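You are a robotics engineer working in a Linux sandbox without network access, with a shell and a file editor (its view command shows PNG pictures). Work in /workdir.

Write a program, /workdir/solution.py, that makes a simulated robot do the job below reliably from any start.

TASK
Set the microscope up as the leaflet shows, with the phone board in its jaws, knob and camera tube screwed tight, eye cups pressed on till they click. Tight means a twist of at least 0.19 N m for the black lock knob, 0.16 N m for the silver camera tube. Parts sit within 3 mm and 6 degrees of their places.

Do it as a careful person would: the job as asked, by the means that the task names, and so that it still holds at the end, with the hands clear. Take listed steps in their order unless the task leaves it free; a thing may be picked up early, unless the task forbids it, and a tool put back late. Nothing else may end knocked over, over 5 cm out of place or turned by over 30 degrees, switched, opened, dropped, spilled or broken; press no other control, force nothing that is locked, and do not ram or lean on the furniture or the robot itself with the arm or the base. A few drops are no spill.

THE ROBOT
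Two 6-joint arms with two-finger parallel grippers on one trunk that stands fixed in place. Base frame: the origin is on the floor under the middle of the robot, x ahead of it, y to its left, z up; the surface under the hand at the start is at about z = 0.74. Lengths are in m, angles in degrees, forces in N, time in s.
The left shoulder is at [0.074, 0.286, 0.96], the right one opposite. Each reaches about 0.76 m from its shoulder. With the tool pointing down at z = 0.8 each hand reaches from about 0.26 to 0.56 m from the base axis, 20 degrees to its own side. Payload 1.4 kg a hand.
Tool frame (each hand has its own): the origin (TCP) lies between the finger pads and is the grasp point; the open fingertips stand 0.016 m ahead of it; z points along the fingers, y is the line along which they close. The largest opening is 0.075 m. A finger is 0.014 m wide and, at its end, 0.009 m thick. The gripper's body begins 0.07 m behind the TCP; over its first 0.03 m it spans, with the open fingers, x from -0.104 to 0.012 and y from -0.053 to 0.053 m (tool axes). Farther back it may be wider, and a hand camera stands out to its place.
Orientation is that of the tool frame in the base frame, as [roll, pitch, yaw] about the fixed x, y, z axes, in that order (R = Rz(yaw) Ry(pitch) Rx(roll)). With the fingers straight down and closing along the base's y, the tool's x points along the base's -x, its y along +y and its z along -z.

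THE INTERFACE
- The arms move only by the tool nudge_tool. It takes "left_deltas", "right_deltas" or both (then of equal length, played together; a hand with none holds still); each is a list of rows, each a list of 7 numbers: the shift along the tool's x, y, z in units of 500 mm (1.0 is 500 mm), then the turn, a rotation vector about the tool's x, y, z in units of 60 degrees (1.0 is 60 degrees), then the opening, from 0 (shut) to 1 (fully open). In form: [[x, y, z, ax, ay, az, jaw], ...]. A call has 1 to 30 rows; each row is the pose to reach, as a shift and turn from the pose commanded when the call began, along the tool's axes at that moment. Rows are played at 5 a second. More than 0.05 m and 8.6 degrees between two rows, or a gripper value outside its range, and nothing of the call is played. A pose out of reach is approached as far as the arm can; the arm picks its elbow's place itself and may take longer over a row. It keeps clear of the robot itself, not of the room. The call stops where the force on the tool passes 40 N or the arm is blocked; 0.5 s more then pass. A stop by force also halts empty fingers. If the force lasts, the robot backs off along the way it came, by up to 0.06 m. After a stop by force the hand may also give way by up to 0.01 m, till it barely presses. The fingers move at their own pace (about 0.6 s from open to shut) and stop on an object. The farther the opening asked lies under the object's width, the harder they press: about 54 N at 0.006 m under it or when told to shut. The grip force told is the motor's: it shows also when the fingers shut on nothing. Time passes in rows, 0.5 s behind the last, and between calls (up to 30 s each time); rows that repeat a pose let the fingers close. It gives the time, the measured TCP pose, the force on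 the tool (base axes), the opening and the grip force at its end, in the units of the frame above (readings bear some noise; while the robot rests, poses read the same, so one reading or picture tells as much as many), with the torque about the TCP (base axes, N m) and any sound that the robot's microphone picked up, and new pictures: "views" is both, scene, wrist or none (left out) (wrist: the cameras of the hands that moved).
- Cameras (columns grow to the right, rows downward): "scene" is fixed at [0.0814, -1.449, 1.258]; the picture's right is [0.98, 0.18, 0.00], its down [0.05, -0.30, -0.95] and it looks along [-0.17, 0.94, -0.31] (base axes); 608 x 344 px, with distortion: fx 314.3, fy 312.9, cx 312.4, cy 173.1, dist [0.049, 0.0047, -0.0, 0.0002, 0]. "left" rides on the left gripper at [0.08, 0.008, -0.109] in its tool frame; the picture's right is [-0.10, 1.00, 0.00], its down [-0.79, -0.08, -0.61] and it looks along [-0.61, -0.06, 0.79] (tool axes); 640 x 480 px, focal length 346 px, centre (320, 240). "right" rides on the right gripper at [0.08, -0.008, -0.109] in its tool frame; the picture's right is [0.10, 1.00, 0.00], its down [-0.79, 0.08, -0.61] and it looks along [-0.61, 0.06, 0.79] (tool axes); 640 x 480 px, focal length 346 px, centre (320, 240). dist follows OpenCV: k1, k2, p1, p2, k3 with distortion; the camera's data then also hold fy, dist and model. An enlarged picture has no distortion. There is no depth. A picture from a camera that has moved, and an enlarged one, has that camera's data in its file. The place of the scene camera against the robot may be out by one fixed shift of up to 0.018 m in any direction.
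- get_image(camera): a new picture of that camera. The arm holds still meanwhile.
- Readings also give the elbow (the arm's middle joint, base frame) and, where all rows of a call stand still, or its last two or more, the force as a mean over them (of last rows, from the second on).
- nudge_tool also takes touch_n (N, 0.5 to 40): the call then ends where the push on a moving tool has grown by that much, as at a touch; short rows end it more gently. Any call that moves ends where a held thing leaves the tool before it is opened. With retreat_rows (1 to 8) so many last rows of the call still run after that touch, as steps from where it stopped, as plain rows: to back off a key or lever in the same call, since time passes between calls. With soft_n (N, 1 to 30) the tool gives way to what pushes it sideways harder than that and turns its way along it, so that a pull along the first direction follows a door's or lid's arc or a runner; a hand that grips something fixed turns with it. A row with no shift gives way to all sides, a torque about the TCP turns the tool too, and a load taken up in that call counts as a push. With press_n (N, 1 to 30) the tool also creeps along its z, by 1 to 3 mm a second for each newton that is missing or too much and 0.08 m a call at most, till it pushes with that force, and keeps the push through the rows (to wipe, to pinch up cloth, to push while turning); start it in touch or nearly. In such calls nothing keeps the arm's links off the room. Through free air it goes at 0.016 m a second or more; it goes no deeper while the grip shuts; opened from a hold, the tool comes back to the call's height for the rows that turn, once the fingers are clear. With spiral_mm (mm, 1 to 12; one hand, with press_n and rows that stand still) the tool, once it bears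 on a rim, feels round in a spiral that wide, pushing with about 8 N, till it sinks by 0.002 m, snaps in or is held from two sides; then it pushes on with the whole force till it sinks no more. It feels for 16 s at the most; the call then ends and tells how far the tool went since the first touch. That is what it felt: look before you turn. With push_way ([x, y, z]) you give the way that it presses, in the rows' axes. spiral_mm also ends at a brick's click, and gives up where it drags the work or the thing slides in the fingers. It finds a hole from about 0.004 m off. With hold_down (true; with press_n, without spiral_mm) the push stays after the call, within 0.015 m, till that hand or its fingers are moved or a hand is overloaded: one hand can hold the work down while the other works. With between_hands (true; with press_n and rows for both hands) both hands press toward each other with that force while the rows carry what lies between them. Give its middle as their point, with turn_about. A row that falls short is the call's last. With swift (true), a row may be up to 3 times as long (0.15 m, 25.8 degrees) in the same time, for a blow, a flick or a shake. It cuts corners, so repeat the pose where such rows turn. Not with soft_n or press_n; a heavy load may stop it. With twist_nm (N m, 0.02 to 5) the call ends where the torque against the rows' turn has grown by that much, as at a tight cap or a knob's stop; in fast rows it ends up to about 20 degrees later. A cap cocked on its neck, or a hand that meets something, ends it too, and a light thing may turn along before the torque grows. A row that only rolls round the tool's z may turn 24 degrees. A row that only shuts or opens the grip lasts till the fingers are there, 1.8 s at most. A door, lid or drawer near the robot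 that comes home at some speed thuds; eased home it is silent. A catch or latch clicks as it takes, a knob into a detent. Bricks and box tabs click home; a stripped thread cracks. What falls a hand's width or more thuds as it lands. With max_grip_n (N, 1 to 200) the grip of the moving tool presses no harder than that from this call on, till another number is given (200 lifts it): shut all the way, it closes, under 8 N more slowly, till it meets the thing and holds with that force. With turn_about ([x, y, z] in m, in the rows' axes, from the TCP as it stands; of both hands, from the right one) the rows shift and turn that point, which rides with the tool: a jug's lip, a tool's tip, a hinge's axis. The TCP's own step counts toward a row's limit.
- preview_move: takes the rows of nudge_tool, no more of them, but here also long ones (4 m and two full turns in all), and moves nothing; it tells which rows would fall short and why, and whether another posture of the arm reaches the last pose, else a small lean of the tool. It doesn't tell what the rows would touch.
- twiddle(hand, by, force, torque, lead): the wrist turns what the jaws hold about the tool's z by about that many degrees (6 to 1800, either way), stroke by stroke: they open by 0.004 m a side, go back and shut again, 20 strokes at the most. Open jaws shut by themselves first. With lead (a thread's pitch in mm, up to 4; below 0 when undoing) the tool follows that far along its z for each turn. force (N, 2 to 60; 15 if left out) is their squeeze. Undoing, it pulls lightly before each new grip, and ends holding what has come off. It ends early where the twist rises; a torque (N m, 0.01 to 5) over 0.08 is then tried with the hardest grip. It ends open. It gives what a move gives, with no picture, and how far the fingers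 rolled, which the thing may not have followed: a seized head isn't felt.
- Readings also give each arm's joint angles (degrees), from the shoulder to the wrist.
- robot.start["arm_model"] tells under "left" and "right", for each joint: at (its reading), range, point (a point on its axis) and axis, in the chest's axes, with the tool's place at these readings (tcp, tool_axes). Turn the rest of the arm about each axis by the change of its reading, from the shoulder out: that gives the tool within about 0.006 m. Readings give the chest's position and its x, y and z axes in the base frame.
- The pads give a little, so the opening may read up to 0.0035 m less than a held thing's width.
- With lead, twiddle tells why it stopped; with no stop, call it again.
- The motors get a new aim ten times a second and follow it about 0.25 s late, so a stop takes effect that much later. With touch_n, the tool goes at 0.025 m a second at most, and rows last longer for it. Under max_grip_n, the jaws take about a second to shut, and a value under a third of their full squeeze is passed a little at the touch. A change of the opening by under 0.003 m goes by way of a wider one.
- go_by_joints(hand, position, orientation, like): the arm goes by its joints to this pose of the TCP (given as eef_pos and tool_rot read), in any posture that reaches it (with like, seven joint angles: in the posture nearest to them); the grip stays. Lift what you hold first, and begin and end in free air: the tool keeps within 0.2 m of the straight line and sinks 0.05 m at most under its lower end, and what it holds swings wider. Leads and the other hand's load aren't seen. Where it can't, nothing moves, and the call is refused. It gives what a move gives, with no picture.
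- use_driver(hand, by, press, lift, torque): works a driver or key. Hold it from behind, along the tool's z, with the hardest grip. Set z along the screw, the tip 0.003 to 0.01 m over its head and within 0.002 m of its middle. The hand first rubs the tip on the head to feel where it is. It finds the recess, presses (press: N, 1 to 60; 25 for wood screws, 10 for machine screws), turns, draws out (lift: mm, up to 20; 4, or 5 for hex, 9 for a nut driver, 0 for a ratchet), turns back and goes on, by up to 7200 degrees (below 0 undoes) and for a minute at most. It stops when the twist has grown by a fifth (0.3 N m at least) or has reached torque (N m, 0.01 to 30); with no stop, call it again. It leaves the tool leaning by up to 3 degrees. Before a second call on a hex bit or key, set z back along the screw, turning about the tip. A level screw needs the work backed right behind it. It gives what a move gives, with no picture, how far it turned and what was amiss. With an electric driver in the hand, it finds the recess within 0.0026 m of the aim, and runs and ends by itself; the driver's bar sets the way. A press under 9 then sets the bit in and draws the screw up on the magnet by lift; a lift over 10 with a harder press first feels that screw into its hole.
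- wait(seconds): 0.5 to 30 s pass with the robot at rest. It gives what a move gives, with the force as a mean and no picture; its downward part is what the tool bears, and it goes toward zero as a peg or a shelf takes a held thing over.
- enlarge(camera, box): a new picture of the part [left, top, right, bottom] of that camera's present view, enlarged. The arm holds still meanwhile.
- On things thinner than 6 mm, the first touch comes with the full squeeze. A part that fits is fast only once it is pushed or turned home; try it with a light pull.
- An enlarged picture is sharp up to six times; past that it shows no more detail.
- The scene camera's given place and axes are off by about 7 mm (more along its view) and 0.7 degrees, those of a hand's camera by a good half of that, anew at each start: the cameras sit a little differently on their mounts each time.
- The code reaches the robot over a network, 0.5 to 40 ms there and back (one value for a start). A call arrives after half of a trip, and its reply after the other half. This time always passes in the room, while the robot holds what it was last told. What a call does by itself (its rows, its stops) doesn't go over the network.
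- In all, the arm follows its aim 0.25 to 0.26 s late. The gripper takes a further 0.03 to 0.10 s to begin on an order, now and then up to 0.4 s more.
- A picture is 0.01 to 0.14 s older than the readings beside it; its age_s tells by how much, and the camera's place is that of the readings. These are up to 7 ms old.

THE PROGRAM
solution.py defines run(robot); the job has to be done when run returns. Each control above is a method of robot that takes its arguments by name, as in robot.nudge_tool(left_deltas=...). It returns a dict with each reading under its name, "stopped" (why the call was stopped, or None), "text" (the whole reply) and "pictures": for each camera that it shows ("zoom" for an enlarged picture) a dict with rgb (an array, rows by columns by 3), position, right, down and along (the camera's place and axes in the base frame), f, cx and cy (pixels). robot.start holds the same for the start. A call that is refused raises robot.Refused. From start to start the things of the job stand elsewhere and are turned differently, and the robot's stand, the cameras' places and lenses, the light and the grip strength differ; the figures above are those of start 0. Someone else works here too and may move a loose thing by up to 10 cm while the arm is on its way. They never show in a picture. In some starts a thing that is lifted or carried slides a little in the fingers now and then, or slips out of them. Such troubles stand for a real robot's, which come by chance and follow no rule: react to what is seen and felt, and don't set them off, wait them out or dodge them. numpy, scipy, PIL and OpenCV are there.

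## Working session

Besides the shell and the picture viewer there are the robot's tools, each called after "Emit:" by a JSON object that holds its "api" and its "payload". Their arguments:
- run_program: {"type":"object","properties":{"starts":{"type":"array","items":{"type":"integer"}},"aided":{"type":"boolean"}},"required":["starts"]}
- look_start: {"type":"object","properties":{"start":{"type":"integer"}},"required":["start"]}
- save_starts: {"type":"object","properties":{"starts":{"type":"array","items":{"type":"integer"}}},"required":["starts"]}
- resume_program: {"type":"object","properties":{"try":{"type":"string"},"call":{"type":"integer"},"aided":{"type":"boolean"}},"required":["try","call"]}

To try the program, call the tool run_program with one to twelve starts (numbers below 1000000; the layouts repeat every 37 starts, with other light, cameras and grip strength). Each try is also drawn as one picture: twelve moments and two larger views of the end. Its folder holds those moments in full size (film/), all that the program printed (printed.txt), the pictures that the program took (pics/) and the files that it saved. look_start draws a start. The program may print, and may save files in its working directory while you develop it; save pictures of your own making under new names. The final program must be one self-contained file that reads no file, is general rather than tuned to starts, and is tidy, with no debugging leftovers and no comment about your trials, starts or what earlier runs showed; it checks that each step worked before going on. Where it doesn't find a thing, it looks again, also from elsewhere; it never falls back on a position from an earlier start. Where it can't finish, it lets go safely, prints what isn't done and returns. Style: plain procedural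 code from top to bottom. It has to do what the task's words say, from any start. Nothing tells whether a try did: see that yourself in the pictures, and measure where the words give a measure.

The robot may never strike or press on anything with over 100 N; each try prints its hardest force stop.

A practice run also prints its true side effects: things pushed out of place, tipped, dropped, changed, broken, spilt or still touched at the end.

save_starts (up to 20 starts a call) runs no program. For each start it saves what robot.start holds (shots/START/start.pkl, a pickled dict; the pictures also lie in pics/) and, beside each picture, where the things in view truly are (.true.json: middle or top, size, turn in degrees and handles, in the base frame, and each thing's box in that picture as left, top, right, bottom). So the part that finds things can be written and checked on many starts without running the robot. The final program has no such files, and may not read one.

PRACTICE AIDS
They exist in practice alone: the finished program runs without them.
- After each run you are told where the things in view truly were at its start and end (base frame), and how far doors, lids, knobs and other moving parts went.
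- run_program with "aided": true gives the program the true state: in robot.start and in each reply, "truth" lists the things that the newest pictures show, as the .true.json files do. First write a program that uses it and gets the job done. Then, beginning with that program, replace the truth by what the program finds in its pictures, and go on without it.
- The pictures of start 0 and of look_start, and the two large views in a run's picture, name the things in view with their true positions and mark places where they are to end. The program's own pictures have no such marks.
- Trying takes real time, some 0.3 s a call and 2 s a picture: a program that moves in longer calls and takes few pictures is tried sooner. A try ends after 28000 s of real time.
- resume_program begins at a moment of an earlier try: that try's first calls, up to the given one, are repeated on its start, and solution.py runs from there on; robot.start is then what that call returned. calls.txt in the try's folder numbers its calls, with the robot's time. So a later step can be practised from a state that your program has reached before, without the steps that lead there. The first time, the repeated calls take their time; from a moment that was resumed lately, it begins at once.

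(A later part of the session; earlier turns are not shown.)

```bash
cd /workdir; cat src/85_work.py src/90_run.py
```

```text
# ----------------------------------------------------------------------------------------------
# Working: finding, picking up, fitting and checking
# ----------------------------------------------------------------------------------------------

BENCH = ((0.14, 0.76), (-0.66, 0.58))
SURROUNDINGS = ((0.3, 0.95), (-0.5, 0.8))
PARTS = tuple(GRIPS)
# Postures from which the two arms' cameras together see each place on the bench from several sides.
LOOKOUTS = np.array([(-10, -4, 98, 48, 90, 0), (-34, 4, 94, 79, 91, -74), (-6, 18, 85, 74, 108, -96), (10, 26, 63, 80, 91, -108),
                     (39, 41, 43, 80, 93, -91), (43, 10, 86, 79, 86, 16), (25, -16, 106, 82, 96, 18), (10, 7, 94, 81, 111, 110)], float)
# How many millimetres off its aim a part may come down on its place, where that is not one.
LEEWAY = {"plate": 0.6, "jaw": 0.55, "board": 0.6, "knob": 0.7, "tube": 0.7, "column": 1.5, "sleeve": 1.3, "arm": 1.5, "body": 1.5}
# For the threads: the twist that counts as tight (N m), and how far the part goes down as it is screwed on (mm).
THREADS = {"knob": (0.19, 7), "tube": (0.16, 4)}
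STROKE_STEP, SPARE_STEPS = 7.5, 3


def sweep(world, variety=0):
    """Pictures of the whole bench from well above it, with the fingers shut so that they hide less."""
    views = []
    for hand in HANDS:
        for posture in LOOKOUTS if not held_by(world, hand) else ():
            world[hand]["jaw"] = 0.0
            posture = posture + variety * world["dice"].normal(0, [8, 4, 5, 0, 8, 25])
            views += view_from(world, hand, np.clip(posture - np.outer([0, 10, 20], [0, 1, 0, 0, 0, 0]), JOINT_LOW + 4, JOINT_HIGH - 4))
        world[hand]["jaw"] = float(not held_by(world, hand))
    return views


def survey(world):
    """Finds all things, and learns the errors of the arms and cameras on the way."""
    world["floor"] = TABLE + 0.17
    views = sweep(world)
    if not search(world, views, ["base"], BENCH, 0):
        raise Trouble("the base was not found")
    base = present(world, "base")[0]
    for hand in HANDS[::-1]:
        for aside, tilt, roll in ((0, 10, 80 * SIDE[hand]), (45 * SIDE[hand], 40, 0), (0, 10, -80 * SIDE[hand])):
            for view in view_of(world, hand, middle_of(world, base), 0.33, bearing(hand, middle_of(world, base)) + aside, tilt, roll):
                study_fingers(world, view)
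                views.append(view)
    worth = -norm(np.array([v["camera"][:3, 3] for v in views]) - middle_of(world, base))
    review(world, [views[k] for k in np.argsort(-worth)], [base])
    review(world, views, search(world, views, ["tray"], BENCH, 0))
    review(world, views, search(world, views, ["body", "arm"], BENCH))
    find_leaflet(world, views)
    find_table_edge(world, views)
    search(world, views, ["carton", "box"], SURROUNDINGS)
    review(world, views, search(world, views, PARTS, BENCH))
    world["floor"] = TABLE + max([0.07] + [2 * t["shape"]["radius"] for t in world["things"] if t["lost"] and t["kind"] in PARTS])
    for thing in present(world, *PARTS):
        if thing["kind"] in TOP_HEAVY or thing["score"] < 0.45:
            look_closely(world, thing, middle_of(world, thing))
    for thing in world["things"]:
        if thing["lost"] and thing["kind"] in PARTS and not hunt(world, thing, None):
            raise Trouble(f"the {thing['kind']} was not found")
    world.update({"floor": TABLE, "right end": min(middle_of(world, thing)[1] for thing in present(world)) - 0.01})


def nearest_hand(place):
    return "left" if place[1] > 0 else "right"


def look_round(world, place, distance):
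    """Pictures of a place from three sides, one after the other."""
    hand, turned = nearest_hand(place), world["dice"].uniform(-15, 15)
    if held_by(world, hand) and abs(place[1]) < 0.25:
        hand = HANDS[hand == "left"]
    for far, aside, tilt in ((1, 0, 15), (1.15, 50, 32), (1.15, -50, 32)):
        yield from view_of(world, hand, place, far * distance, bearing(hand, place) + aside + turned, tilt)


def seen_anew(world, thing):
    """Looks at a thing from other sides; tells whether it is near where it is believed to be."""
    for k, view in enumerate(look_round(world, middle_of(world, thing), 0.17 + thing["shape"]["radius"])):
        loosen(world, thing, *np.array((2, 3, 3, 3) if thing["on"] else (6, 0.1, 0.1, 3)) * (1 + k / 2))
        if believable(study(world, view, [thing]).get(thing["slot"])):
            return True
    return False


def look_closely(world, thing, place, reach=0.035):
    """Searches new pictures of a place, so far round it, for a thing; tells whether it was found."""
    views = []
    for view in look_round(world, place, min(0.13 + 1.4 * reach + 2 * thing["shape"]["radius"], 0.42)):
        study(world, view)
        views.append(view)
    thing["lost"] = True
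    others = [t for t in world["things"] if t["lost"] and t["kind"] == thing["kind"] and t is not thing]
    region = np.clip(place[:2, None] + [-reach, reach], *np.array(BENCH).T[..., None])
    search(dict(world, things=[t for t in world["things"] if not any(t is other for other in others)]), views, [thing["kind"]], region,
           3 * (thing["kind"] != "base"))
    if not thing["lost"]:
        review(world, views, [thing])
    return not thing["lost"]


def follow_leads(world, thing):
    """Looks closely at the places that seemed most like a lost thing; tells whether it was at one of them."""
    leads, visited = sorted([lead for lead in world["leads"] if lead[1] == thing["kind"]], key=lambda lead: -lead[0]), []
    world["leads"] = [lead for lead in world["leads"] if lead[1] != thing["kind"]]
    for _, kind, at in leads:
        place = apply(at, thing["shape"]["middle"])
        if len(visited) < 3 and all(norm(place - old) > 0.03 for old in visited) and unclaimed(world, kind, at):
            visited.append(place)
            if look_closely(world, thing, place):
                return True
    return False


def hunt(world, thing, last):
    """Looks for a lost thing where it last was, if that is known, then round that place, then all over the bench."""
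    if last is not None and any(look_closely(world, thing, last, reach) for reach in (0.035, 0.14)):
        return True
    for variety in (0.5, 1):
        if follow_leads(world, thing):
            return True
        views = sweep(world, variety)
        review(world, views, present(world, "base", "tray"))
        for found in search(world, views, [thing["kind"]], BENCH, 2 * (thing["kind"] != "base")):
            review(world, views, [found])
            if variety < 1:
                look_closely(world, found, middle_of(world, found))
        if not thing["lost"]:
            return True
    return follow_leads(world, thing)


def find_again(world, thing):
    """Finds a thing that is not where it was believed to be."""
    thing["lost"] = False
    if (thing["on"] or thing["kind"] == "base") and seen_anew(world, thing):
        return
    last, world["leads"] = middle_of(world, thing) * [1, 1, 0] + (TABLE + 0.015) * UP, []
    thing.update(at=place_of(world, thing), lost=True, on=None, fitted=False)
    floor, world["floor"] = world["floor"], TABLE + (0.27 if thing["kind"] == "base" else max(2 * thing["shape"]["radius"], 0.07))
    try:
        if not hunt(world, thing, last):
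            raise Trouble(f"the {thing['kind']} was not found")
    finally:
        world["floor"] = floor


def look_at(world, hand, thing):
    """Takes a picture and learns from it; gives the fit of this thing."""
    return study(world, take_view(world, hand), [thing]).get(thing["slot"])


def grip_spread(thing, *sizes):
    """A covariance, in a held thing's axes, from deviations in mm and degrees along and about the tool's axes."""
    to_own = adjoint(inverse(thing["at"]))
    return to_own @ np.diag(np.r_[np.array(sizes[:3]) * MM, np.radians(sizes[3:])] ** 2) @ to_own.T


def let_go(world, thing, on=None):
    hand = thing["on"]
    hand_over(world, thing, on)
    world[hand].update(load=NO_LOAD, droop=np.zeros(6))
    set_jaws(world, hand, min(thing["width"] + 0.011, OPENING))
    withdraw(world, hand, -BACK_OFF * tool_of(world, hand)[:3, 2])


def still_held(world, thing):
    """Checks the grip by its width; a thing that has gone is given up as lost."""
    hand = thing["on"]
    if world[hand]["width"] < thing["width"] - 0.006:
        hand_over(world, thing, None)
        world[hand].update(load=NO_LOAD, droop=np.zeros(6))
        thing["lost"] = True
        raise Trouble(f"the {thing['kind']} left the fingers")


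def reach_round(world, thing, hand, tool, opening):
    """Brings the open fingers round a thing, as this tool pose has it, after a close look; gives the pose taken."""
    arm, planned = world[hand], tool
    grasp = inverse(place_of(world, thing)) @ tool
    arm["jaw"] = float(opening / OPENING)
    travel(world, hand, reading_for(world, hand, tool @ shift(z=-BACK_OFF)))
    loosen(world, thing, *((0.5, 0.5, 0.3, 1) if thing["on"] else (2, 0.3, 0.3, 3)))
    if belied(look_at(world, hand, thing)):
        thing["lost"] = True
        raise Trouble(f"the {thing['kind']} is not where it was")
    tools = place_of(world, thing) @ likenesses(thing["kind"]) @ grasp
    tool = tools[angle_of(inverse(planned) @ tools).argmin()]
    glide(world, hand, tool @ shift(z=0.008 - BACK_OFF), tool, from_afar=True)
    for slack in (1, 1.3, 2.4):
        off = to_twist(inverse(tool) @ tool_of(world, hand))
        if (np.abs(off[:3]) < slack * np.array([0.002, 0.002, 0.0014])).all():
            return tool
        if slack > 2 or norm(off[:3]) > 0.008 or arm["adrift"]:
            arm["failures"].append(reading_for(world, hand, tool))
            thing["lost"] = not arm["adrift"]
            withdraw(world, hand, -BACK_OFF * tool[:3, 2])
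            raise Trouble(f"the fingers did not get round the {thing['kind']}")
        trim(world, hand, tool)


def pick_up(world, thing, move):
    hand, arm = move["hand"], world[move["hand"]]
    tool = reach_round(world, thing, hand, move["tool"], move["opening"])
    grasp = inverse(place_of(world, thing)) @ tool
    if move["skewed"]:
        skew = inverse(move["square"]) @ move["tool"]
        grasp = grasp @ inverse(skew) @ shift(x=skew[0, 3])
    set_jaws(world, hand, 0, max_grip_n=25 if thing["kind"] == "board" else 200)
    if not -0.0045 < arm["width"] - move["width"] < 0.002:
        set_jaws(world, hand, max(arm["width"] + 0.008, move["opening"]))
        withdraw(world, hand, -BACK_OFF * tool[:3, 2])
        thing["lost"] = True
        raise Trouble(f"the fingers did not close on the {thing['kind']} as they should")
    centred = inverse(grasp @ from_twist(to_twist(inverse(tool) @ tool_of(world, hand)) * [1, 0, 1, 0, 1, 0]))
    tray = next((tray for tray in present(world, "tray") if thing["sunk"] > 0.002 and (thing["on"] or tray) is tray), None)
    hand_over(world, thing, hand)
    thing.update(width=move["width"], fitted=False, taken=dict(move, tool=tool_of(world, hand), posture=arm["read"]))
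    if move["skewed"]:
        thing["at"] = centred
        put_thing(world, thing, centred, grip_spread(thing, 2.5, 0.3, 2.5, 0.6, 7, 0.6), hand)
    else:
        world["spread"][slots(thing), slots(thing)] += grip_spread(thing, 0.6, 3, 0.4, 4, 1.2, 4)
        suppose(world, thing, centred, grip_spread(thing, 30, 0.25, 30, 0.5, 60, 0.5))
    arm["load"] = (KINDS[thing["kind"]][2], *apply(thing["at"], thing["shape"]["centre"]))
    if tray:
        return pull_out(world, thing, tray)
    withdraw(world, hand, move["station"]["way"] * (move["station"]["travel"] + 0.03), 0.006)
    return check_grip(world, thing, fresh=True)


def pull_out(world, thing, tray):
    """Draws a held thing out of its hole, leaning toward the middle of the light tray, which might else hang on it."""
    hand, start, foot = thing["on"], tool_of(world, thing["on"]), place_of(world, thing)[:3, 3]
    axis = np.cross(UP, middle_of(world, tray) - foot)
    for lean in (2, 4, -2):
        tool = pose(None, foot) @ turn(axis, lean * min(norm(axis) / 0.05, 1)) @ pose(None, -foot) @ start
        follow(world, hand, np.vstack([[start], shift(z=np.arange(0.001, thing["sunk"] + 0.034, 0.005)) @ tool]))
        loosen(world, tray, 1.5, 0.05, 0.05, 1)
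        if check_grip(world, thing, tray, fresh=True):
            return
        glide(world, hand, tool_of(world, hand), start)
    let_go(world, thing)
    thing["lost"] = tray["lost"] = True
    raise Trouble(f"the {thing['kind']} sticks in the tray")


def check_grip(world, thing, *others, fresh=False):
    """Sees whether a thing has slid in the fingers, and how far; tells whether the others may be where they are believed."""
    still_held(world, thing)
    view = take_view(world, thing["on"])
    scene = scene_of(world, view, [thing] + [t for t in present(world) if t is not thing])
    wide = grip_spread(thing, 3, 0.3, 3, 0.7, 7, 0.7)
    fit = match(view, scene, 0, wide)
    if fit and fit["fit"] < 0.6:
        farther = match(view, scene, 0, 9 * wide)
        fit = farther if believable(farther) and farther["fit"] > fit["fit"] + 0.15 else fit
    slid = believable(fit) and fit["slid"] > (4 if fresh else 1.3)
    if slid:
        world["spread"][slots(thing), slots(thing)] += wide * min(fit["slid"] / 6, 3) ** 2
    fits = study(world, view, others + (thing,) * bool(slid or fresh))
    world[thing["on"]]["load"] = (KINDS[thing["kind"]][2], *apply(thing["at"], thing["shape"]["centre"]))
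    fits = [fits.get(other["slot"]) for other in others]
    return any(map(believable, fits)) or not any(map(belied, fits))


def foot_of(thing):
    """The corners of the end with which a thing goes into its place, in its own axes."""
    at, form, half, low, _ = thing["shape"]["solids"][0]
    return apply(at, [(x * half[0], y * half[1], low) for x in (-1, 1) for y in (-1, 1)] if form == "square" else [(0, 0, low)])


def height_over(world, thing, seat):
    """How far a thing's foot is above its seat, along the seat's z."""
    return apply(inverse(seat) @ place_of(world, thing), foot_of(thing).mean(0))[2] - foot_of(thing)[0, 2]


def lower_into(world, thing, move):
    """Brings a held thing over its station and puts it in, trying beside its first aim if it meets the rim."""
    hand, stop = move["hand"], move["station"]
    arm, host, depth, way = world[hand], stop["host"], stop["travel"], stop["way"]
    seat_on_host = inverse(place_of(world, host)) @ move["tool"] @ thing["at"]
    aside = move["tool"][:3, 1]
    onward = np.cross(aside, way)

    def tool_at(height):
        return pose(None, offset) @ place_of(world, host) @ seat_on_host @ shift(z=height) @ inverse(thing["at"])

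    def height():
        return height_over(world, thing, place_of(world, host) @ seat_on_host)

    offset = np.zeros(3)
    travel(world, hand, reading_for(world, hand, tool_at(depth + 0.002)) - [0, 1.7, 0, 0, 0, 0])
    world["clicked"] = False
    for attempt, (x, y) in enumerate(((0, 0), (1.2, 0), (-1.2, 0), (0, 0.9), (0, -0.9), (2.4, 0), (-2.4, 0))):
< truncated lines 294-356 >
... None
        if move is None:
            return False
        carry_out(world, thing, move)
        if any(move["station"] is goal for goal in goals):
            return True
    return False


def release(world, thing):
    """Sets a held thing down wherever that can be done, if need be where it was taken from."""
    world[thing["on"]]["failures"].append(thing["taken"]["posture"])
    if not put_aside(world, thing, np.zeros((1, 3)), 0):
        carry_out(world, thing, thing["taken"])


def make_room(world, thing, move):
    """Moves the loose parts away that stand in the way of a pushy plan; tells whether any was moved."""
    parts = [t for t in present(world, *PARTS) if t is not thing and not t["fitted"]]
    blockers, centres, radii = {}, [], []
    for h, hand in enumerate(HANDS):
        if len(links := move["chain"][move["chain"]["hand"] == h]):
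            blockers.update({t["slot"]: t for t in parts
                             if room_prices(without_parts(world, t), thing, hand, move["stops"], links).max() >= NEVER})
            balls = arm_balls(frames_at(world, hand, reading_for(world, hand, links["tool"])), links["opening"])
            centres.append(balls[0].reshape(-1, 3))
            radii.append(np.tile(balls[1], len(links)))
    return any([put_aside(world, other, np.vstack(centres), np.concatenate(radii)) for other in blockers.values()])


def shove(world, thing):
    """Pushes a thing that the fingers cannot get round to where it has more room; tells whether there was a way."""
    plan = None if thing["on"] or thing["shoves"] > 4 else best_shove(world, thing)
    if plan is None:
        return False
    thing["shoves"] += 1
    hand, tool, way = plan
    start = inverse(place_of(world, thing)) @ tool
    world[hand]["jaw"] = 0.0
    travel(world, hand, reading_for(world, hand, shift(z=0.04) @ tool))
    loosen(world, thing, 2, 0.3, 0.3, 3)
    if not belied(look_at(world, hand, thing)):
        tool = pose(None, (place_of(world, thing) @ start)[:3, 3] * [1, 1, 0] + tool[2, 3] * UP) @ pose(tool[:3, :3])
        glide(world, hand, shift(z=0.032) @ tool, tool, from_afar=True)
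        glide(world, hand, tool, pose(None, way) @ tool, 0.004)
        thing["at"] = pose(None, 0.85 * way) @ thing["at"]
        glide(world, hand, tool_of(world, hand), pose(None, 0.04 * UP + 0.85 * way) @ tool)
    thing["lost"] = True
    return True


def stroke_room(world, thing, hand, tools, width):
    """For tool poses round a thing, whether the hand can take each."""
    q = reading_for(world, hand, tools)
    free = slack_of(q) > 3
    if free.any():
        free[free] = room_at(world, hand, q[free], width, thing, far=0.01) > 0.003
    return free


def best_stroke(world, thing, seat):
    """The hand and the tool poses of a long and steady clockwise stroke on a thing at this seat, and where to enter it."""
    grasps, widths, prices = grasps_of(thing["kind"])
    spins, best = turn("z", -np.arange(0, 360, STROKE_STEP)), (0, None, None)
    for k in np.argsort(-np.abs(grasps[:, 2, 2])):
        worth = (0.4 - 0.6 * grasps[k, 2, 2]) * (1 - 0.3 * prices[k])
        for hand in HANDS if grasps[k, 2, 2] < -0.2 and worth * 27 > best[0] else ():
            tools = seat @ spins @ grasps[k]
            free = stroke_room(world, thing, hand, tools, loose_width(widths[k]))
            runs = np.cumprod([np.roll(free, -n) for n in range(27)], 0).sum(0)
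            if worth * runs.max() > best[0] and runs.max() > SPARE_STEPS + 3:
                tools = np.roll(tools, -runs.argmax(), 0)[:runs.max() - SPARE_STEPS]
                entries = shift(z=0.007) @ tools @ shift(z=-BACK_OFF)
                ease = slack_of(reading_for(world, hand, entries)) * stroke_room(world, thing, hand, entries, loose_width(widths[k]))
                if ease.max() > 0:
                    best = worth * runs.max(), hand, tools, ease.argmax()
    if best[1] is None:
        raise Trouble(f"no way was found to turn the {thing['kind']}")
    return best[1:]


def start_thread(world, thing):
    """Turns a held thing that rests on its thread, pressing a little, as far as the hand can go."""
    hand, at = thing["on"], place_of(world, thing)
    tools = at @ shift(z=-0.003) @ turn("z", -np.arange(0, 120, STROKE_STEP)) @ inverse(thing["at"])
    free = stroke_room(world, thing, hand, shift(z=0.003) @ tools, thing["width"])
    follow(world, hand, tools[:max(np.cumprod(free[1:]).sum() + 1, 4)])


def twist_on(world, hand, reply, seat):
    """The torque with which a thing at this seat resists being turned clockwise, with the joints' friction in it."""
    lever = tool_of(world, hand)[:3, 3] - seat[:3, 3]
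    return (reply[hand + "_wrist_torque"] + np.cross(lever, reply[hand + "_force"])) @ seat[:3, 2]


def tighten(world, hand, reply, seat, least):
    """Turns on in small steps till the twist is well over what is asked; tells whether it came to that."""
    arm = world[hand]
    for _ in range(round(SPARE_STEPS * STROKE_STEP / 1.5)):
        if twist_on(world, hand, reply, seat) > least + 0.25:
            return True
        tool = tool_of(world, hand)
        step = np.diff(reading_for(world, hand, np.array([tool, seat @ turn("z", -1.5) @ inverse(seat) @ tool])), axis=0)[0]
        reply = play(world, hand, [arm["aim"] + step / 2, arm["aim"] + step])
    return twist_on(world, hand, reply, seat) > least + 0.2


def screw_home(world, thing, seat):
    """Screws a thing that sits on its thread down to this pose on its host, stroke by stroke, till it is tight."""
    host, width, least = thing["on"], GRIPS[thing["kind"]][0][1] * MM, THREADS[thing["kind"]][0]
    hand, tools, entry = best_stroke(world, thing, place_of(world, host) @ seat)
    stroke = inverse(place_of(world, host) @ seat) @ tools
    arm, tight, away = world[hand], False, True
    for strokes_left in range(int(10 * 360 / STROKE_STEP / (len(tools) - 1)), -1, -1):
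        if away:
            reach_round(world, thing, hand, shift(z=thing["at"][2, 3] - seat[2, 3]) @ tools[entry], loose_width(width))
        home = place_of(world, host) @ seat
        tools = home @ stroke
        glide_round(world, hand, tools, 0)
        set_jaws(world, hand, 0, max_grip_n=200)
        gripped = abs(arm["width"] - width) < 0.003
        if gripped:
            reply = follow(world, hand, tools, twist_nm=0.33)
            if reply["stopped"] or twist_on(world, hand, reply, home) > 0.25:
                tight = tighten(world, hand, reply, home, least)
        away = tight or arm["adrift"] or not gripped or not strokes_left
        set_jaws(world, hand, loose_width(width))
        if away:
            glide_round(world, hand, tools, entry)
            withdraw(world, hand, -BACK_OFF * tool_of(world, hand)[:3, 2])
            put_thing(world, thing, seat @ mm(z=3 * (not tight)), spread_of(1, 3, 2, 2), host)
        if tight:
            return check_place(world, thing, hand)
    raise Trouble(f"the {thing['kind']} does not get tight")


def glide_round(world, hand, tools, last):
    """Follows a row of tool poses from the one that the tool is nearest to up to the one with this number."""
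    first = angle_of(inverse(tool_of(world, hand)) @ tools).argmin()
    if first != last:
        follow(world, hand, tools[np.linspace(first, last, abs(first - last) + 1).astype(int)])


def check_place(world, thing, hand):
    """Looks at a thing that has just been let go."""
    thing["lost"] = not (believable(look_at(world, hand, thing)) or seen_anew(world, thing))


def carry_out(world, thing, move):
    """Picks a thing up, or leaves it at a station, as the move says."""
    stop = move["station"]
    if thing["on"] not in HANDS:
        pick_up(world, thing, move)
    elif stop["host"] is None:
        set_down(world, thing, move)
    elif lower_into(world, thing, move):
        if thing["kind"] in THREADS:
            start_thread(world, thing)
        let_go(world, thing, stop["host"])
        put_thing(world, thing, inverse(place_of(world, stop["host"])) @ stop["at"],
                  spread_of(1, 5 if stop["host"]["kind"] == "tray" else 1.5, 2, 2), stop["host"])
        thing["sunk"] = stop["travel"]
        check_place(world, thing, move["hand"])
    else:
        raise Trouble(f"the {thing['kind']} did not go in")


def sits_at(thing, host, seat):
    """Whether a thing is at this seat; one with a thread may be anywhere along it."""
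    if thing["lost"] or thing["on"] is not host:
        return False
    if thing["kind"] in THREADS:
        gap, angle = misfit(thing, seat @ shift(z=(inverse(seat) @ thing["at"])[2, 3]))
        return gap < 0.003 and angle < 6
    gap, angle = misfit(thing, seat)
    return gap < 0.002 and angle < 4


def make_fast(world, thing, seat):
    """Tightens a thing that is at its seat, if it has a thread, and counts it as fitted."""
    if thing["kind"] in THREADS:
        seat = seat @ mm(z=-THREADS[thing["kind"]][1])
        screw_home(world, thing, seat)
        if thing["lost"] or misfit(thing, seat)[0] > 0.003:
            raise Trouble(f"the {thing['kind']} is tight but not home")
    suppose(world, thing, seat, spread_of(0.3, 0.2, 0.3, 0.4))
    thing["fitted"] = True


def change_seats(world, thing, seats, depth):
    """If a part can get only to the seat that its twin has, moves the twin on to the free one; tells whether it did."""
    for twin in present(world, thing["kind"]):
        if twin["fitted"] and thing["kind"] in TOP_HEAVY:
            emptied = dict(world, things=[t for t in world["things"] if t is not twin])
            if next_move(emptied, thing, seat_stations(world, thing["kind"], [(twin["on"], twin["at"])], depth)) and \
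                    next_move(world, twin, seat_stations(world, thing["kind"], seats, depth)):
                twin["fitted"] = False
                fit_one(world, [twin], seats, depth)
                return True
    return False


def fit_one(world, parts, seats, depth):
    """Brings one of these parts to one of these seats, each a host and a pose on it, or clears the way for that."""
    for _ in range(24):
        for thing in [stack_under(seats[0][0])[-1], *parts]:
            if thing["lost"]:
                find_again(world, thing)
        for thing, (host, seat) in itertools.product(parts, seats):
            if sits_at(thing, host, seat):
                return make_fast(world, thing, seat)
        goals = seat_stations(world, parts[0]["kind"], seats, depth)
        parts, moves = [t for t in parts if t["on"] in HANDS] or parts, []
        for thing in parts:
            if not any(move["price"] < 6 for _, move in moves) and (move := next_move(world, thing, goals)):
                moves.append((thing, move))
        if moves:
            thing, move = min(moves, key=lambda pair: pair[1]["price"])
            carry_out(world, thing, move)
            parts = [thing]
        elif parts[0]["on"] in HANDS:
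            release(world, parts[0])
        elif change_seats(world, parts[0], seats, depth):
            return None
        elif not any((move := next_move(world, thing, goals, pushy=True)) and make_room(world, thing, move) or shove(world, thing)
                     for thing in parts):
            raise Trouble(f"no way was found to bring the {parts[0]['kind']} to its place")
    raise Trouble(f"the {parts[0]['kind']} did not get to its place")


# ----------------------------------------------------------------------------------------------
# The leaflet's steps
# ----------------------------------------------------------------------------------------------

EYE_TUBES = [BODY_HEAD @ mm(x, 0, -22) for x in (30, -30)]
# The part, what it goes on, its seats there, and how many millimetres it slides in.
STEPS = [
    ("plate", "base", [mm(0, -33.5, 20)], 4.2),
    ("jaw", "plate", [turn("z", spin) @ mm(-39.4, 0, 1) for spin in (0, 180)], 9),
    ("board", "plate", [mm(z=19)], 9),
    ("lamp", "base", [mm(x, 33.5, 21) for x in (72, -72)], 17),
    ("column", "base", [mm(0, 71.5, 20)], 46),
    ("sleeve", "column", [mm(z=46)], 100),
    ("arm", "column", [mm(z=94)], 52),
    ("knob", "column", [mm(z=152)], 2),
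    ("body", "arm", [mm(0, -105, -24.8)], 44.5),
    ("tube", "body", [mm(0, 20, 93)], 4.5),
    ("camera", "tube", [mm(z=14)], 20),
    ("eyepiece", "body", EYE_TUBES, 22),
    ("cup", "eyepiece", [mm(z=45.5)], 6.5),
]


def free_seats(world, kind, host_kind, poses):
    return [(host, at) for host in world["things"] if host["kind"] == host_kind for at in poses
            if not any(t["fitted"] and t["kind"] == kind and t["on"]["slot"] == host["slot"] and misfit(t, at)[0] < 0.01 for t in world["things"])]


def clear_ahead(world):
    """Moves those parts away from the base that would be hard to get at once the microscope stands tall."""
    future, awkward = dict(world, things=[dict(thing) for thing in world["things"]]), []
    base = middle_of(world, present(world, "base")[0])
    for kind, host_kind, poses, depth in STEPS:
        for real, thing in zip(world["things"], future["things"]):
            if thing["kind"] == kind and not thing["fitted"]:
                seats = free_seats(future, kind, host_kind, poses)
                if not thing["lost"] and host_kind != "base" and norm(middle_of(future, thing) - base) < 0.3:
                    move = next_move(future, thing, seat_stations(future, kind, seats, depth * MM))
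                    awkward += [real] * (move is None or bool(move["skewed"]))
                thing.update(on=seats[0][0], at=seats[0][1], fitted=True, lost=False)
    for thing in awkward:
        put_aside(world, thing, base[None], 0.2)


def do_step(world, kind, host_kind, poses, depth):
    """Fits all parts of a kind, trying again after each trouble."""
    troubles, cleared = 0, kind != "column"
    while parts := [t for t in world["things"] if t["kind"] == kind and not t["fitted"]]:
        try:
            if not cleared:
                cleared = True
                clear_ahead(world)
            set_free(world, kind)
            fit_one(world, parts, free_seats(world, kind, host_kind, poses), depth * MM)
        except Trouble as trouble:
            troubles += 1 + 2 * str(trouble).startswith("no way") + 3 * str(trouble).endswith("not found")
            if troubles > 7:
                raise
            print(f"Trying again: {trouble}.")


def set_free(world, kind=None):
    """Sets down what the hands hold, unless it is of this kind, and finds the loose parts that were lost from sight."""
    for hand in HANDS:
        if (thing := held_by(world, hand)) and thing["kind"] != kind:
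            release(world, thing)
    for thing in world["things"]:
        if kind and thing["lost"] and thing["kind"] in PARTS:
            find_again(world, thing)


def run(robot):
    world = new_world(robot)
    try:
        survey(world)
        for step in STEPS:
            do_step(world, *step)
    except Trouble as trouble:
        print(f"Not done: {trouble}.")
```

```bash
cd /workdir; sed -n 290,360p src/85_work.py
```

```text
    offset = np.zeros(3)
    travel(world, hand, reading_for(world, hand, tool_at(depth + 0.002)) - [0, 1.7, 0, 0, 0, 0])
    world["clicked"] = False
    for attempt, (x, y) in enumerate(((0, 0), (1.2, 0), (-1.2, 0), (0, 0.9), (0, -0.9), (2.4, 0), (-2.4, 0))):
        offset = (x * onward + y * aside) * MM
        if attempt in (0, 1, 3, 5):
            stack = stack_under(host)
            loosen(world, stack[-1], 0.3, 0.01, 0.01, 0.2)
            if not check_grip(world, thing, *stack):
                stack[-1]["lost"] = True
                raise Trouble(f"the {stack[-1]['kind']} is not where it was")
        shoulder, _ = line_up(world, hand, tool_at(depth), apply(thing["at"], foot_of(thing)), way, LEEWAY.get(thing["kind"], 1) * MM)
        aim = arm["read"] - sag_of(world, hand, arm["read"])
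        steps = np.arange(arm["read"][1], shoulder + 0.5, 0.4)[1:] - arm["read"][1]
        play(world, hand, [aim + np.eye(6)[1] * (lag_of(world, hand, arm["read"])[1] + step) for step in [0, *steps]])
        glide(world, hand, tool_at(depth - 0.002), tool_at(max(depth - 0.013, -0.006)), 0.003)
        if thing["kind"] == "cup":
            touching = arm["read"]
            for newtons in (7, 11, 16, 22, 3) if height() < 0.005 else ():
                press(world, hand, touching, place_of(world, thing)[:3, 3], -way * (3 if world["clicked"] else newtons))
            if world["clicked"] or height() < 0:
                return True
        elif height() < max(depth - 0.006, 0.3 * depth, 0.0022):
            if depth > 0.007:
                glide(world, hand, tool_at(height() - 0.002), tool_at(-0.006), 0.005)
            if height() < np.clip(0.45 * depth, 0.0022, 0.008):
                return True
        still_held(world, thing)
        glide(world, hand, tool_of(world, hand), tool_at(depth + 0.014))
    arm["failures"].append(arm["read"])
    stack_under(host)[-1]["lost"] = True
    return False


def set_down(world, thing, move):
    """Sets a held thing on the table."""
    hand, seat = move["hand"], move["tool"] @ thing["at"]
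    travel(world, hand, reading_for(world, hand, shift(z=0.03) @ move["tool"]))
    check_grip(world, thing)
    tool = seat @ inverse(thing["at"])
    glide(world, hand, shift(z=0.02) @ tool, shift(z=-0.003) @ tool, 0.004, from_afar=True)
    let_go(world, thing)
    loosen(world, thing, 1.5, 3, 4, 3)
    suppose(world, thing, seat, upright_spread(thing["shape"], seat, 30, 0.3, 0.6, 30))
    thing["left at"] = thing["left at"] + [seat]
    thing.update(sunk=move["station"]["travel"], lost=belied(look_at(world, hand, thing)))


def misfit(thing, seat):
    """How many metres and degrees a thing on its host is from this seat."""
    off = inverse(seat) @ thing["at"]
    middle = thing["shape"]["middle"]
    return norm(apply(off, middle) - middle), angle_of(off @ likenesses(thing["kind"])).min() \
        if KINDS[thing["kind"]][1] != ROUND else angle_between(off[:3, 2], UP)


def seat_stations(world, kind, seats, depth):
    return [station(place_of(world, host) @ at, host, depth, (place_of(world, host) @ at)[:3, 2], twist=30 * (kind in THREADS))
            for host, at in seats]


def put_aside(world, thing, centres, radii):
    """Carries a thing to a free place outside these balls; tells whether there was a way."""
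    for _ in range(6):
        goals = [stop for stop in resting_stations(world, thing, 12) if stop["host"] is None and
                 (norm(centres - apply(stop["at"], thing["shape"]["middle"])) - radii).min() > thing["shape"]["radius"] + 0.01]
        move = next_move(world, thing, goals) if goals else None
        if move is None:
            return False
        carry_out(world, thing, move)
        if any(move["station"] is goal for goal in goals):
```

```bash
cd /workdir; sed -n 1,250p src/70_plan.py
```

```text
# ----------------------------------------------------------------------------------------------
# Planning: room for the arm, ways through the air, grasps, and stops on the way to change the grip
# ----------------------------------------------------------------------------------------------

OPENING = 0.075
PARK = np.array([-62.0, -38.0, 135.0, 22.0, 90.0, 0.0])
TRUNK = [block(132, 422, 0, 852, "black"), drum(42, 835, 1700, "black", mm(-30))] + \
    [drum(57, 835, 1015, "black", mm(48, y)) for y in (300, -300)]
# Rows of balls (x, y, z, radius, the finger that it goes with) round the left hand, which the robot keeps off its trunk.
GUARD_BALLS = np.vstack([np.linspace((110, -9, -123, 28, 0), (108, 26, -124, 28, 0), 3)] + [
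    np.linspace(*ends, 4) * [1, side, 1, 1, side] for side in (1, -1) for ends in (
        ((-65, 10, -86, 81, 0), (-31, 11, -77, 81, 0)), ((-67, 37, -117, 54, 0), (-20, 36, -117, 54, 0)),
        ((-9, 1, 22, 37, 1), (7, 27, -62, 37, 1)), ((-87, 19, -53, 48, 1), (-1, 14, -24, 48, 1)))])
# Balls (link, x, y, z, radius) that enclose the arm, the gripper's body and the camera.
ARM_BALLS = [(1, 0, 0, z, 55) for z in (130, 200, 264)] + [(2, x, 0, 60, 50) for x in (60, 120, 180, 245)] + \
    [(4, 0, 0, z, 42) for z in (0, 35)] + [(6, -44, 0, z, 40) for z in (-130, -105)] + \
    [(6, x, y, -82, 24) for x in (-84, -58, -32, -7) for y in (-38, -13, 13, 38)] + \
    [(6, x, y, -66, 6) for x in (-101, 9) for y in (-54, 54)] + [(6, 80, 0, -114, 28), (6, 50, 0, -122, 20), (6, 20, 0, -125, 20)]
# The room that a finger takes up: at each z of the tool, how far back along x it reaches and how thick it is.
FINGER_STEPS = ((16.3, -7, 7), (10, -7, 8), (4.6, -36, 9), (-4, -36, 9), (-13.3, -51, 15), (-23, -51, 16), (-33.7, -74, 21), (-48, -88, 22), (-60, -88, 22))
# Where the fingers may close on a thing: a pose between them whose y is the line of closing, the width and a price.
ACROSS = turn("z", 90)
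GRIPS = {
    "plate": [(mm(z=8), 56, 0)],
    "jaw": [(mm(-3, 0, 19), 46, 0), (mm(3, 0, 20), 46, 0.4), (mm(z=15.5) @ ACROSS, 20, 0.2), (mm(-3, 0, 23) @ ACROSS, 14, 0.6)],
    "board": [(mm(-2, 0, 1.5), 36, 0)],
    "lamp": [(mm(z=z) @ line, 18, 0) for z in (38, 29) for line in (mm(), ACROSS)] + [(LAMP_HEAD @ mm(z=-7), 16, 0.8)],
    "column": [(mm(z=z) @ line, width, price) for z, price in ((122, 0), (85, 0.2)) for line, width in ((mm(), 24), (ACROSS, 30))],
    "sleeve": [(mm(z=36), 40, 0), (mm(z=36) @ ACROSS, 46, 0)],
    "arm": [(mm(z=38), 40.2, 0)] + [(mm(0, y, 11) @ ACROSS, 30, 0.3) for y in (-33, -38)],
    "knob": [(mm(z=13), 36.6, 0)],
    "body": [(mm(0, y, z) @ ACROSS, 56, 0.025 * y) for y, z in ((0, 72), (10, 72), (22, 72), (29, 76))],
    "tube": [(mm(z=21), 33.8, 0)],
    "camera": [(mm(z=41), 42, 0)],
    "eyepiece": [(mm(z=38), 30, 0)],
    "cup": [(mm(z=11), 34, 0)],
}
BACK_OFF = 0.045
NEVER = 1e3
# A way to have a thing at a station: with which hand and grasp, whether that is the present hold, and if its room is checked.
LINK = np.dtype([("stop", int), ("hand", int), ("grasp", int), ("tool", float, (4, 4)), ("width", float), ("opening", float),
                 ("price", float), ("held", bool), ("skewed", bool), ("sure", bool)])


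def reading_for(world, hand, tools):
    """The joint readings at which the tool truly has these poses."""
    q = joints_for(hand, inverse(seat_of(world, hand)) @ tools)
    return q - joint_errors(world, hand, np.median(q.reshape(-1, 6), 0))


def frames_at(world, hand, q):
    """The true frames of the links and the tool at these joint readings."""
    return seat_of(world, hand) @ np.array(link_frames(hand, q + joint_errors(world, hand, np.median(q.reshape(-1, 6), 0))))


def held_by(world, hand):
    return next((thing for thing in world["things"] if thing["on"] == hand), None)


def loose_width(width):
    return np.minimum(width + 0.016, OPENING)


@functools.cache
def finger_points():
    """Points on the skin of the shut fingers, and to which side each goes as they open."""
    points = np.array([(x, y, z) for z, back, thick in FINGER_STEPS for y in (0.6, thick)
                       for x in np.linspace(back, 6.5, int((6.5 - back) / 15) + 2)]) * MM
    return np.vstack([points, points * [1, -1, 1]]), np.repeat([[0, 0.5, 0], [0, -0.5, 0]], len(points), 0)


def hand_balls(widths):
    """Centres in the tool's frame and radii of all that moves with the tool, at each of these openings."""
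    points, sides = finger_points()
    balls = np.array([b[1:] for b in ARM_BALLS if b[0] == 6]) * MM
    centres = np.vstack([points, balls[:, :3]]) + np.reshape(widths, (-1, 1, 1)) * np.vstack([sides, 0 * balls[:, :3]])
    return centres, np.r_[np.clip(-0.06 * points[:, 2], 0, 0.003), balls[:, 3] + 0.003]


def arm_balls(frames, widths, carried=None):
    """Centres in the base frame and radii for the whole arm, with points of a carried thing, in many postures."""
    centres, radii = hand_balls(widths)
    links = [b for b in ARM_BALLS if b[0] < 6]
    parts = [apply(frames[b[0]], np.array([b[1:4]]) * MM) for b in links] + [apply(frames[6], centres)]
    radii = np.r_[[b[4] * MM + 0.005 for b in links], radii]
    if carried is not None:
        parts.append(apply(frames[6], carried))
        radii = np.r_[radii, np.zeros(len(carried))]
    return np.concatenate(parts, 1), radii


def trunk_room(hand, q, widths):
    """How far the hand keeps out of the zone round the trunk that the robot does not let it enter."""
    tools = forward(hand, q)
    room, some = np.full(len(q), 0.1), np.flatnonzero(tools[:, 0, 3] < 0.4)
    centres = GUARD_BALLS[:, :3] * MM + np.broadcast_to(widths, len(q))[some, None, None] * np.outer(GUARD_BALLS[:, 4], [0, 0.5, 0])
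    distances = solid_distance({"solids": [piece["solid"] for piece in TRUNK]}, apply(tools[some], centres * [1, SIDE[hand], 1]))
    room[some] = (distances - GUARD_BALLS[:, 3] * MM).min(1, initial=0.1)
    return room


def rooms_at(world, hand, q, widths, without=None, carried=None, far=0.04, other_at=PARK):
    """How far, in each of many postures, the arm keeps from the things, from the lowest height allowed and from the trunk."""
    centres, radii = arm_balls(frames_at(world, hand, q), widths, carried)
    spots, sizes = centres.reshape(-1, 3), np.tile(radii, len(q))
    room = np.full(len(spots), far)
    low, high = np.float32(spots.T - sizes - far), np.float32(spots.T + sizes + far)

    def within(points, margin=0.0):
        (x0, y0, _), (x1, y1, z1) = np.float32(points.min(0) - margin), np.float32(points.max(0) + margin)
        return np.flatnonzero((low[2] < z1) & (high[0] > x0) & (low[0] < x1) & (high[1] > y0) & (low[1] < y1))

    others, other_radii = arm_balls(frames_at(world, HANDS[hand == "left"], other_at[None]), OPENING)
    near = within(others[0], 0.11)
    for centre, size in zip(others[0, other_radii > 0.03], other_radii[other_radii > 0.03]) if len(near) else ():
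        room[near] = np.minimum(room[near], norm(spots[near] - centre) - sizes[near] - size - 0.05)
    for thing in present(world):
        if thing is not without and thing["on"] not in HANDS:
            at, shape = place_of(world, thing), thing["shape"]
            near = within(apply(at, shape["corners"]))
            if len(near):
                room[near] = np.minimum(room[near], solid_distance(shape, apply(inverse(at), spots[near])) - sizes[near])
    trunk = trunk_room(hand, q, widths)
    return np.c_[room.reshape(len(q), -1).min(1), (centres[..., 2] - radii).min(1) - world["floor"], np.where(trunk > 0, 3 * trunk, trunk)]


def room_at(*where, **options):
    return rooms_at(*where, **options).min(1)


def carried_points(world, hand):
    thing = held_by(world, hand)
    return thing and apply(thing["at"], thing["shape"]["skin"][:150])


def rows_between(hand, a, b, step=0.03, angle=6.5):
    """Postures on the straight line in joint space from one posture to another, a row's length apart."""
    tools = forward(hand, np.linspace(a, b, 13))
    steps = inverse(tools[:-1]) @ tools[1:]
    count = 12 * max(norm(steps[:, :3, 3]).max() / step, angle_of(steps).max() / angle)
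    return np.linspace(a, b, int(count) + 2)[1:]


def find_route(world, hand, goal):
    """Rows from the present posture to the goal by way of two raised postures, with as much room as can be had."""
    start, width, carried = world[hand]["read"], world[hand]["width"], carried_points(world, hand)
    width = max(width, world[hand]["jaw"] * OPENING)
    room_for = functools.partial(rooms_at, world, hand, widths=width, carried=carried, other_at=world[HANDS[hand == "left"]]["read"])
    ends = room_for(np.array([start, goal]))
    tips = forward(hand, np.array([start, goal]))[:, :3, 3]

    def leg(a, b):
        if np.abs(a - b).max() < 0.01:
            return 0.0
        q = rows_between(hand, a, b, 0.012, 4)
        gone = norm(forward(hand, q)[:, None, :3, 3] - tips)
        room = room_for(q)
        wanted = np.minimum((ends - 0.002 + 0.25 * gone[..., None]).min(1), 0.035)
        return len(q) + 4e3 * max((wanted - room).max(), 0) + NEVER * (room < np.minimum(wanted, 0.008) - 0.003).any()

    usual = np.array([(0, -up, fold, up - fold, 0, 0) for up, fold in
                      ((0, 0), (5, 0), (12, 0), (25, 0), (40, 15), (65, 30), (0, -15), (-10, -40))])
    varied = np.random.default_rng(0).normal([0, -8, -18, 10, 0, 0], [12, 14, 18, 20, 15, 25], (32, 6))
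    best = (NEVER, None)
    for lifts in (usual, np.vstack([usual, varied])):
        outs, ins = (np.clip(q + lifts, np.minimum(JOINT_LOW + 4, q), np.maximum(JOINT_HIGH - 4, q)) for q in (start, goal))
        firsts, lasts = [leg(start, q) for q in outs], [leg(q, goal) for q in ins]
        for least, i, j in sorted((firsts[i] + lasts[j], i, j) for i in range(len(lifts)) for j in range(len(lifts)))[:150]:
            if least + len(rows_between(hand, outs[i], ins[j], 0.012, 4)) < best[0]:
                best = min(best, (least + leg(outs[i], ins[j]), [start, outs[i], ins[j], goal]), key=lambda pair: pair[0])
        if best[1]:
            return np.vstack([goal[None][:0]] + [rows_between(hand, a, b) for a, b in zip(best[1], best[1][1:]) if np.abs(a - b).max() > 0.01])
    return None


def own_room(shape, tools, openings, backs):
    """How far the hand keeps from a thing at tool poses in the thing's frame, and so far back from them."""
    centres, radii = hand_balls(openings)
    radii[:len(finger_points()[0])] = 0
    return np.min([(solid_distance(shape, apply(tools @ shift(z=-back), centres)) - radii).min(1) for back in backs], 0)


@functools.cache
def grasps_of(kind):
    """Tool poses in a thing's frame at which the hand can hold it, with their widths and prices."""
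    tools, widths, prices = [], [], []
    for grip, width, price in GRIPS[kind]:
        for flip in (0, 180)[:1 + (KINDS[kind][1] == 1)]:
            for short, extra in ((0, 0), (5, 0.15), (9, 0.4), (11.5, 0.7), (13.5, 1.2)):
                tools.append(grip @ turn("z", flip) @ turn("y", np.arange(0, 360, 7.5)) @ mm(z=-short))
                widths += [width * MM] * 48
                prices += [price + extra] * 48
    tools, widths, prices = np.concatenate(tools), np.array(widths), np.array(prices)
    room = own_room(shape_of(kind), tools, loose_width(widths), (0, 0.015, 0.03))
    free = (own_room(shape_of(kind), tools, widths, [0]) > 0) & (room > 0.0035)
    return tools[free], widths[free], (prices + np.maximum(1.4 - 200 * room, 0))[free]


def station(at, host=None, travel=0.0, way=UP, toll=0.0, twist=0):
    """A place to leave a thing: its pose, what it goes into, how deep, the way out, a price, and a turn due there."""
    return {"at": at, "host": host, "travel": travel, "way": way, "toll": toll, "twist": twist}


def posture_price(world, hand, tools, mass, least_slack):
    """A price for tool poses by how near they bring the arm to its limits and how far they lean under this load."""
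    q = reading_for(world, hand, tools)
    slack = slack_of(q)
    price = 3 / np.maximum(slack, 0.5) + 0.6 * (1 + tools[..., 2, 2]) + 0.012 * np.maximum(55 - q[..., 2], 0)
    strain = mass * norm(tools[..., :2, 2])
    price += 10 * strain ** 2 + NEVER * (strain > 0.46)
    for failed in world[hand]["failures"]:
        price += 5 * np.exp(-(norm(q - failed) / 12) ** 2) + np.exp(-(norm(q - failed) / 40) ** 2)
    return np.where(slack > least_slack, price, NEVER)


def within_reach(world, thing, **fields):
    """Makes links of these tool poses, for each hand those that it can reach."""
    links, found = np.zeros(len(fields["tool"]), LINK), []
    for name, values in fields.items():
        links[name] = values
    for h, hand in enumerate(HANDS):
        some = links[norm(links["tool"][:, :3, 3] - shoulder_of(hand)[:3, 3]) < 0.8]
        if len(some):
            some["hand"] = h
            some["price"] += posture_price(world, hand, some["tool"], KINDS[thing["kind"]][2], np.where(some["held"], 1.5, 3.5))
            found.append(some[some["price"] < NEVER])
    return found


def links_at(world, thing, stops, first, grasps, widths):
    """All ways in which a hand can reach the thing at the stations from the first on, if only the table were there.

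    Where it has to go into something, it costs more if its foot is out of the camera's sight."""
    if len(stops) == first:
        return []
    poses = np.array([stop["at"] for stop in stops[first:]])[:, None] @ likenesses(thing["kind"])
    levels, which = np.unique(poses[..., 2, :].reshape(-1, 4).round(4), axis=0, return_inverse=True)
    heights = np.einsum("li,gij->lgj", levels, grasps)
    centres, radii = hand_balls(widths + 0.008)
    lowest = (np.einsum("lgi,gbi->lgb", heights[..., :3], centres) - radii).min(2) + heights[..., 3]
    spot, grasp = np.nonzero(((lowest > TABLE - 0.002) & (heights[..., 2] < 0.2))[which.ravel()])
    stop, width = first + spot // poses.shape[1], widths[grasp]
    hosted = np.array([each["host"] is not None for each in stops])[stop]
    feet = inverse(grasps @ mount_of(world, "left"))[grasp, :3, 3]
    return within_reach(world, thing, stop=stop, grasp=grasp, tool=poses.reshape(-1, 4, 4)[spot] @ grasps[grasp], width=width,
                        price=4.0 * hosted * (np.abs(feet[:, 1]) > 0.6 * feet[:, 2]),
                        opening=np.where(hosted, width + 0.008, loose_width(width)),
                        held=(thing["on"] in HANDS) & (grasp == len(grasps) - 1))
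```

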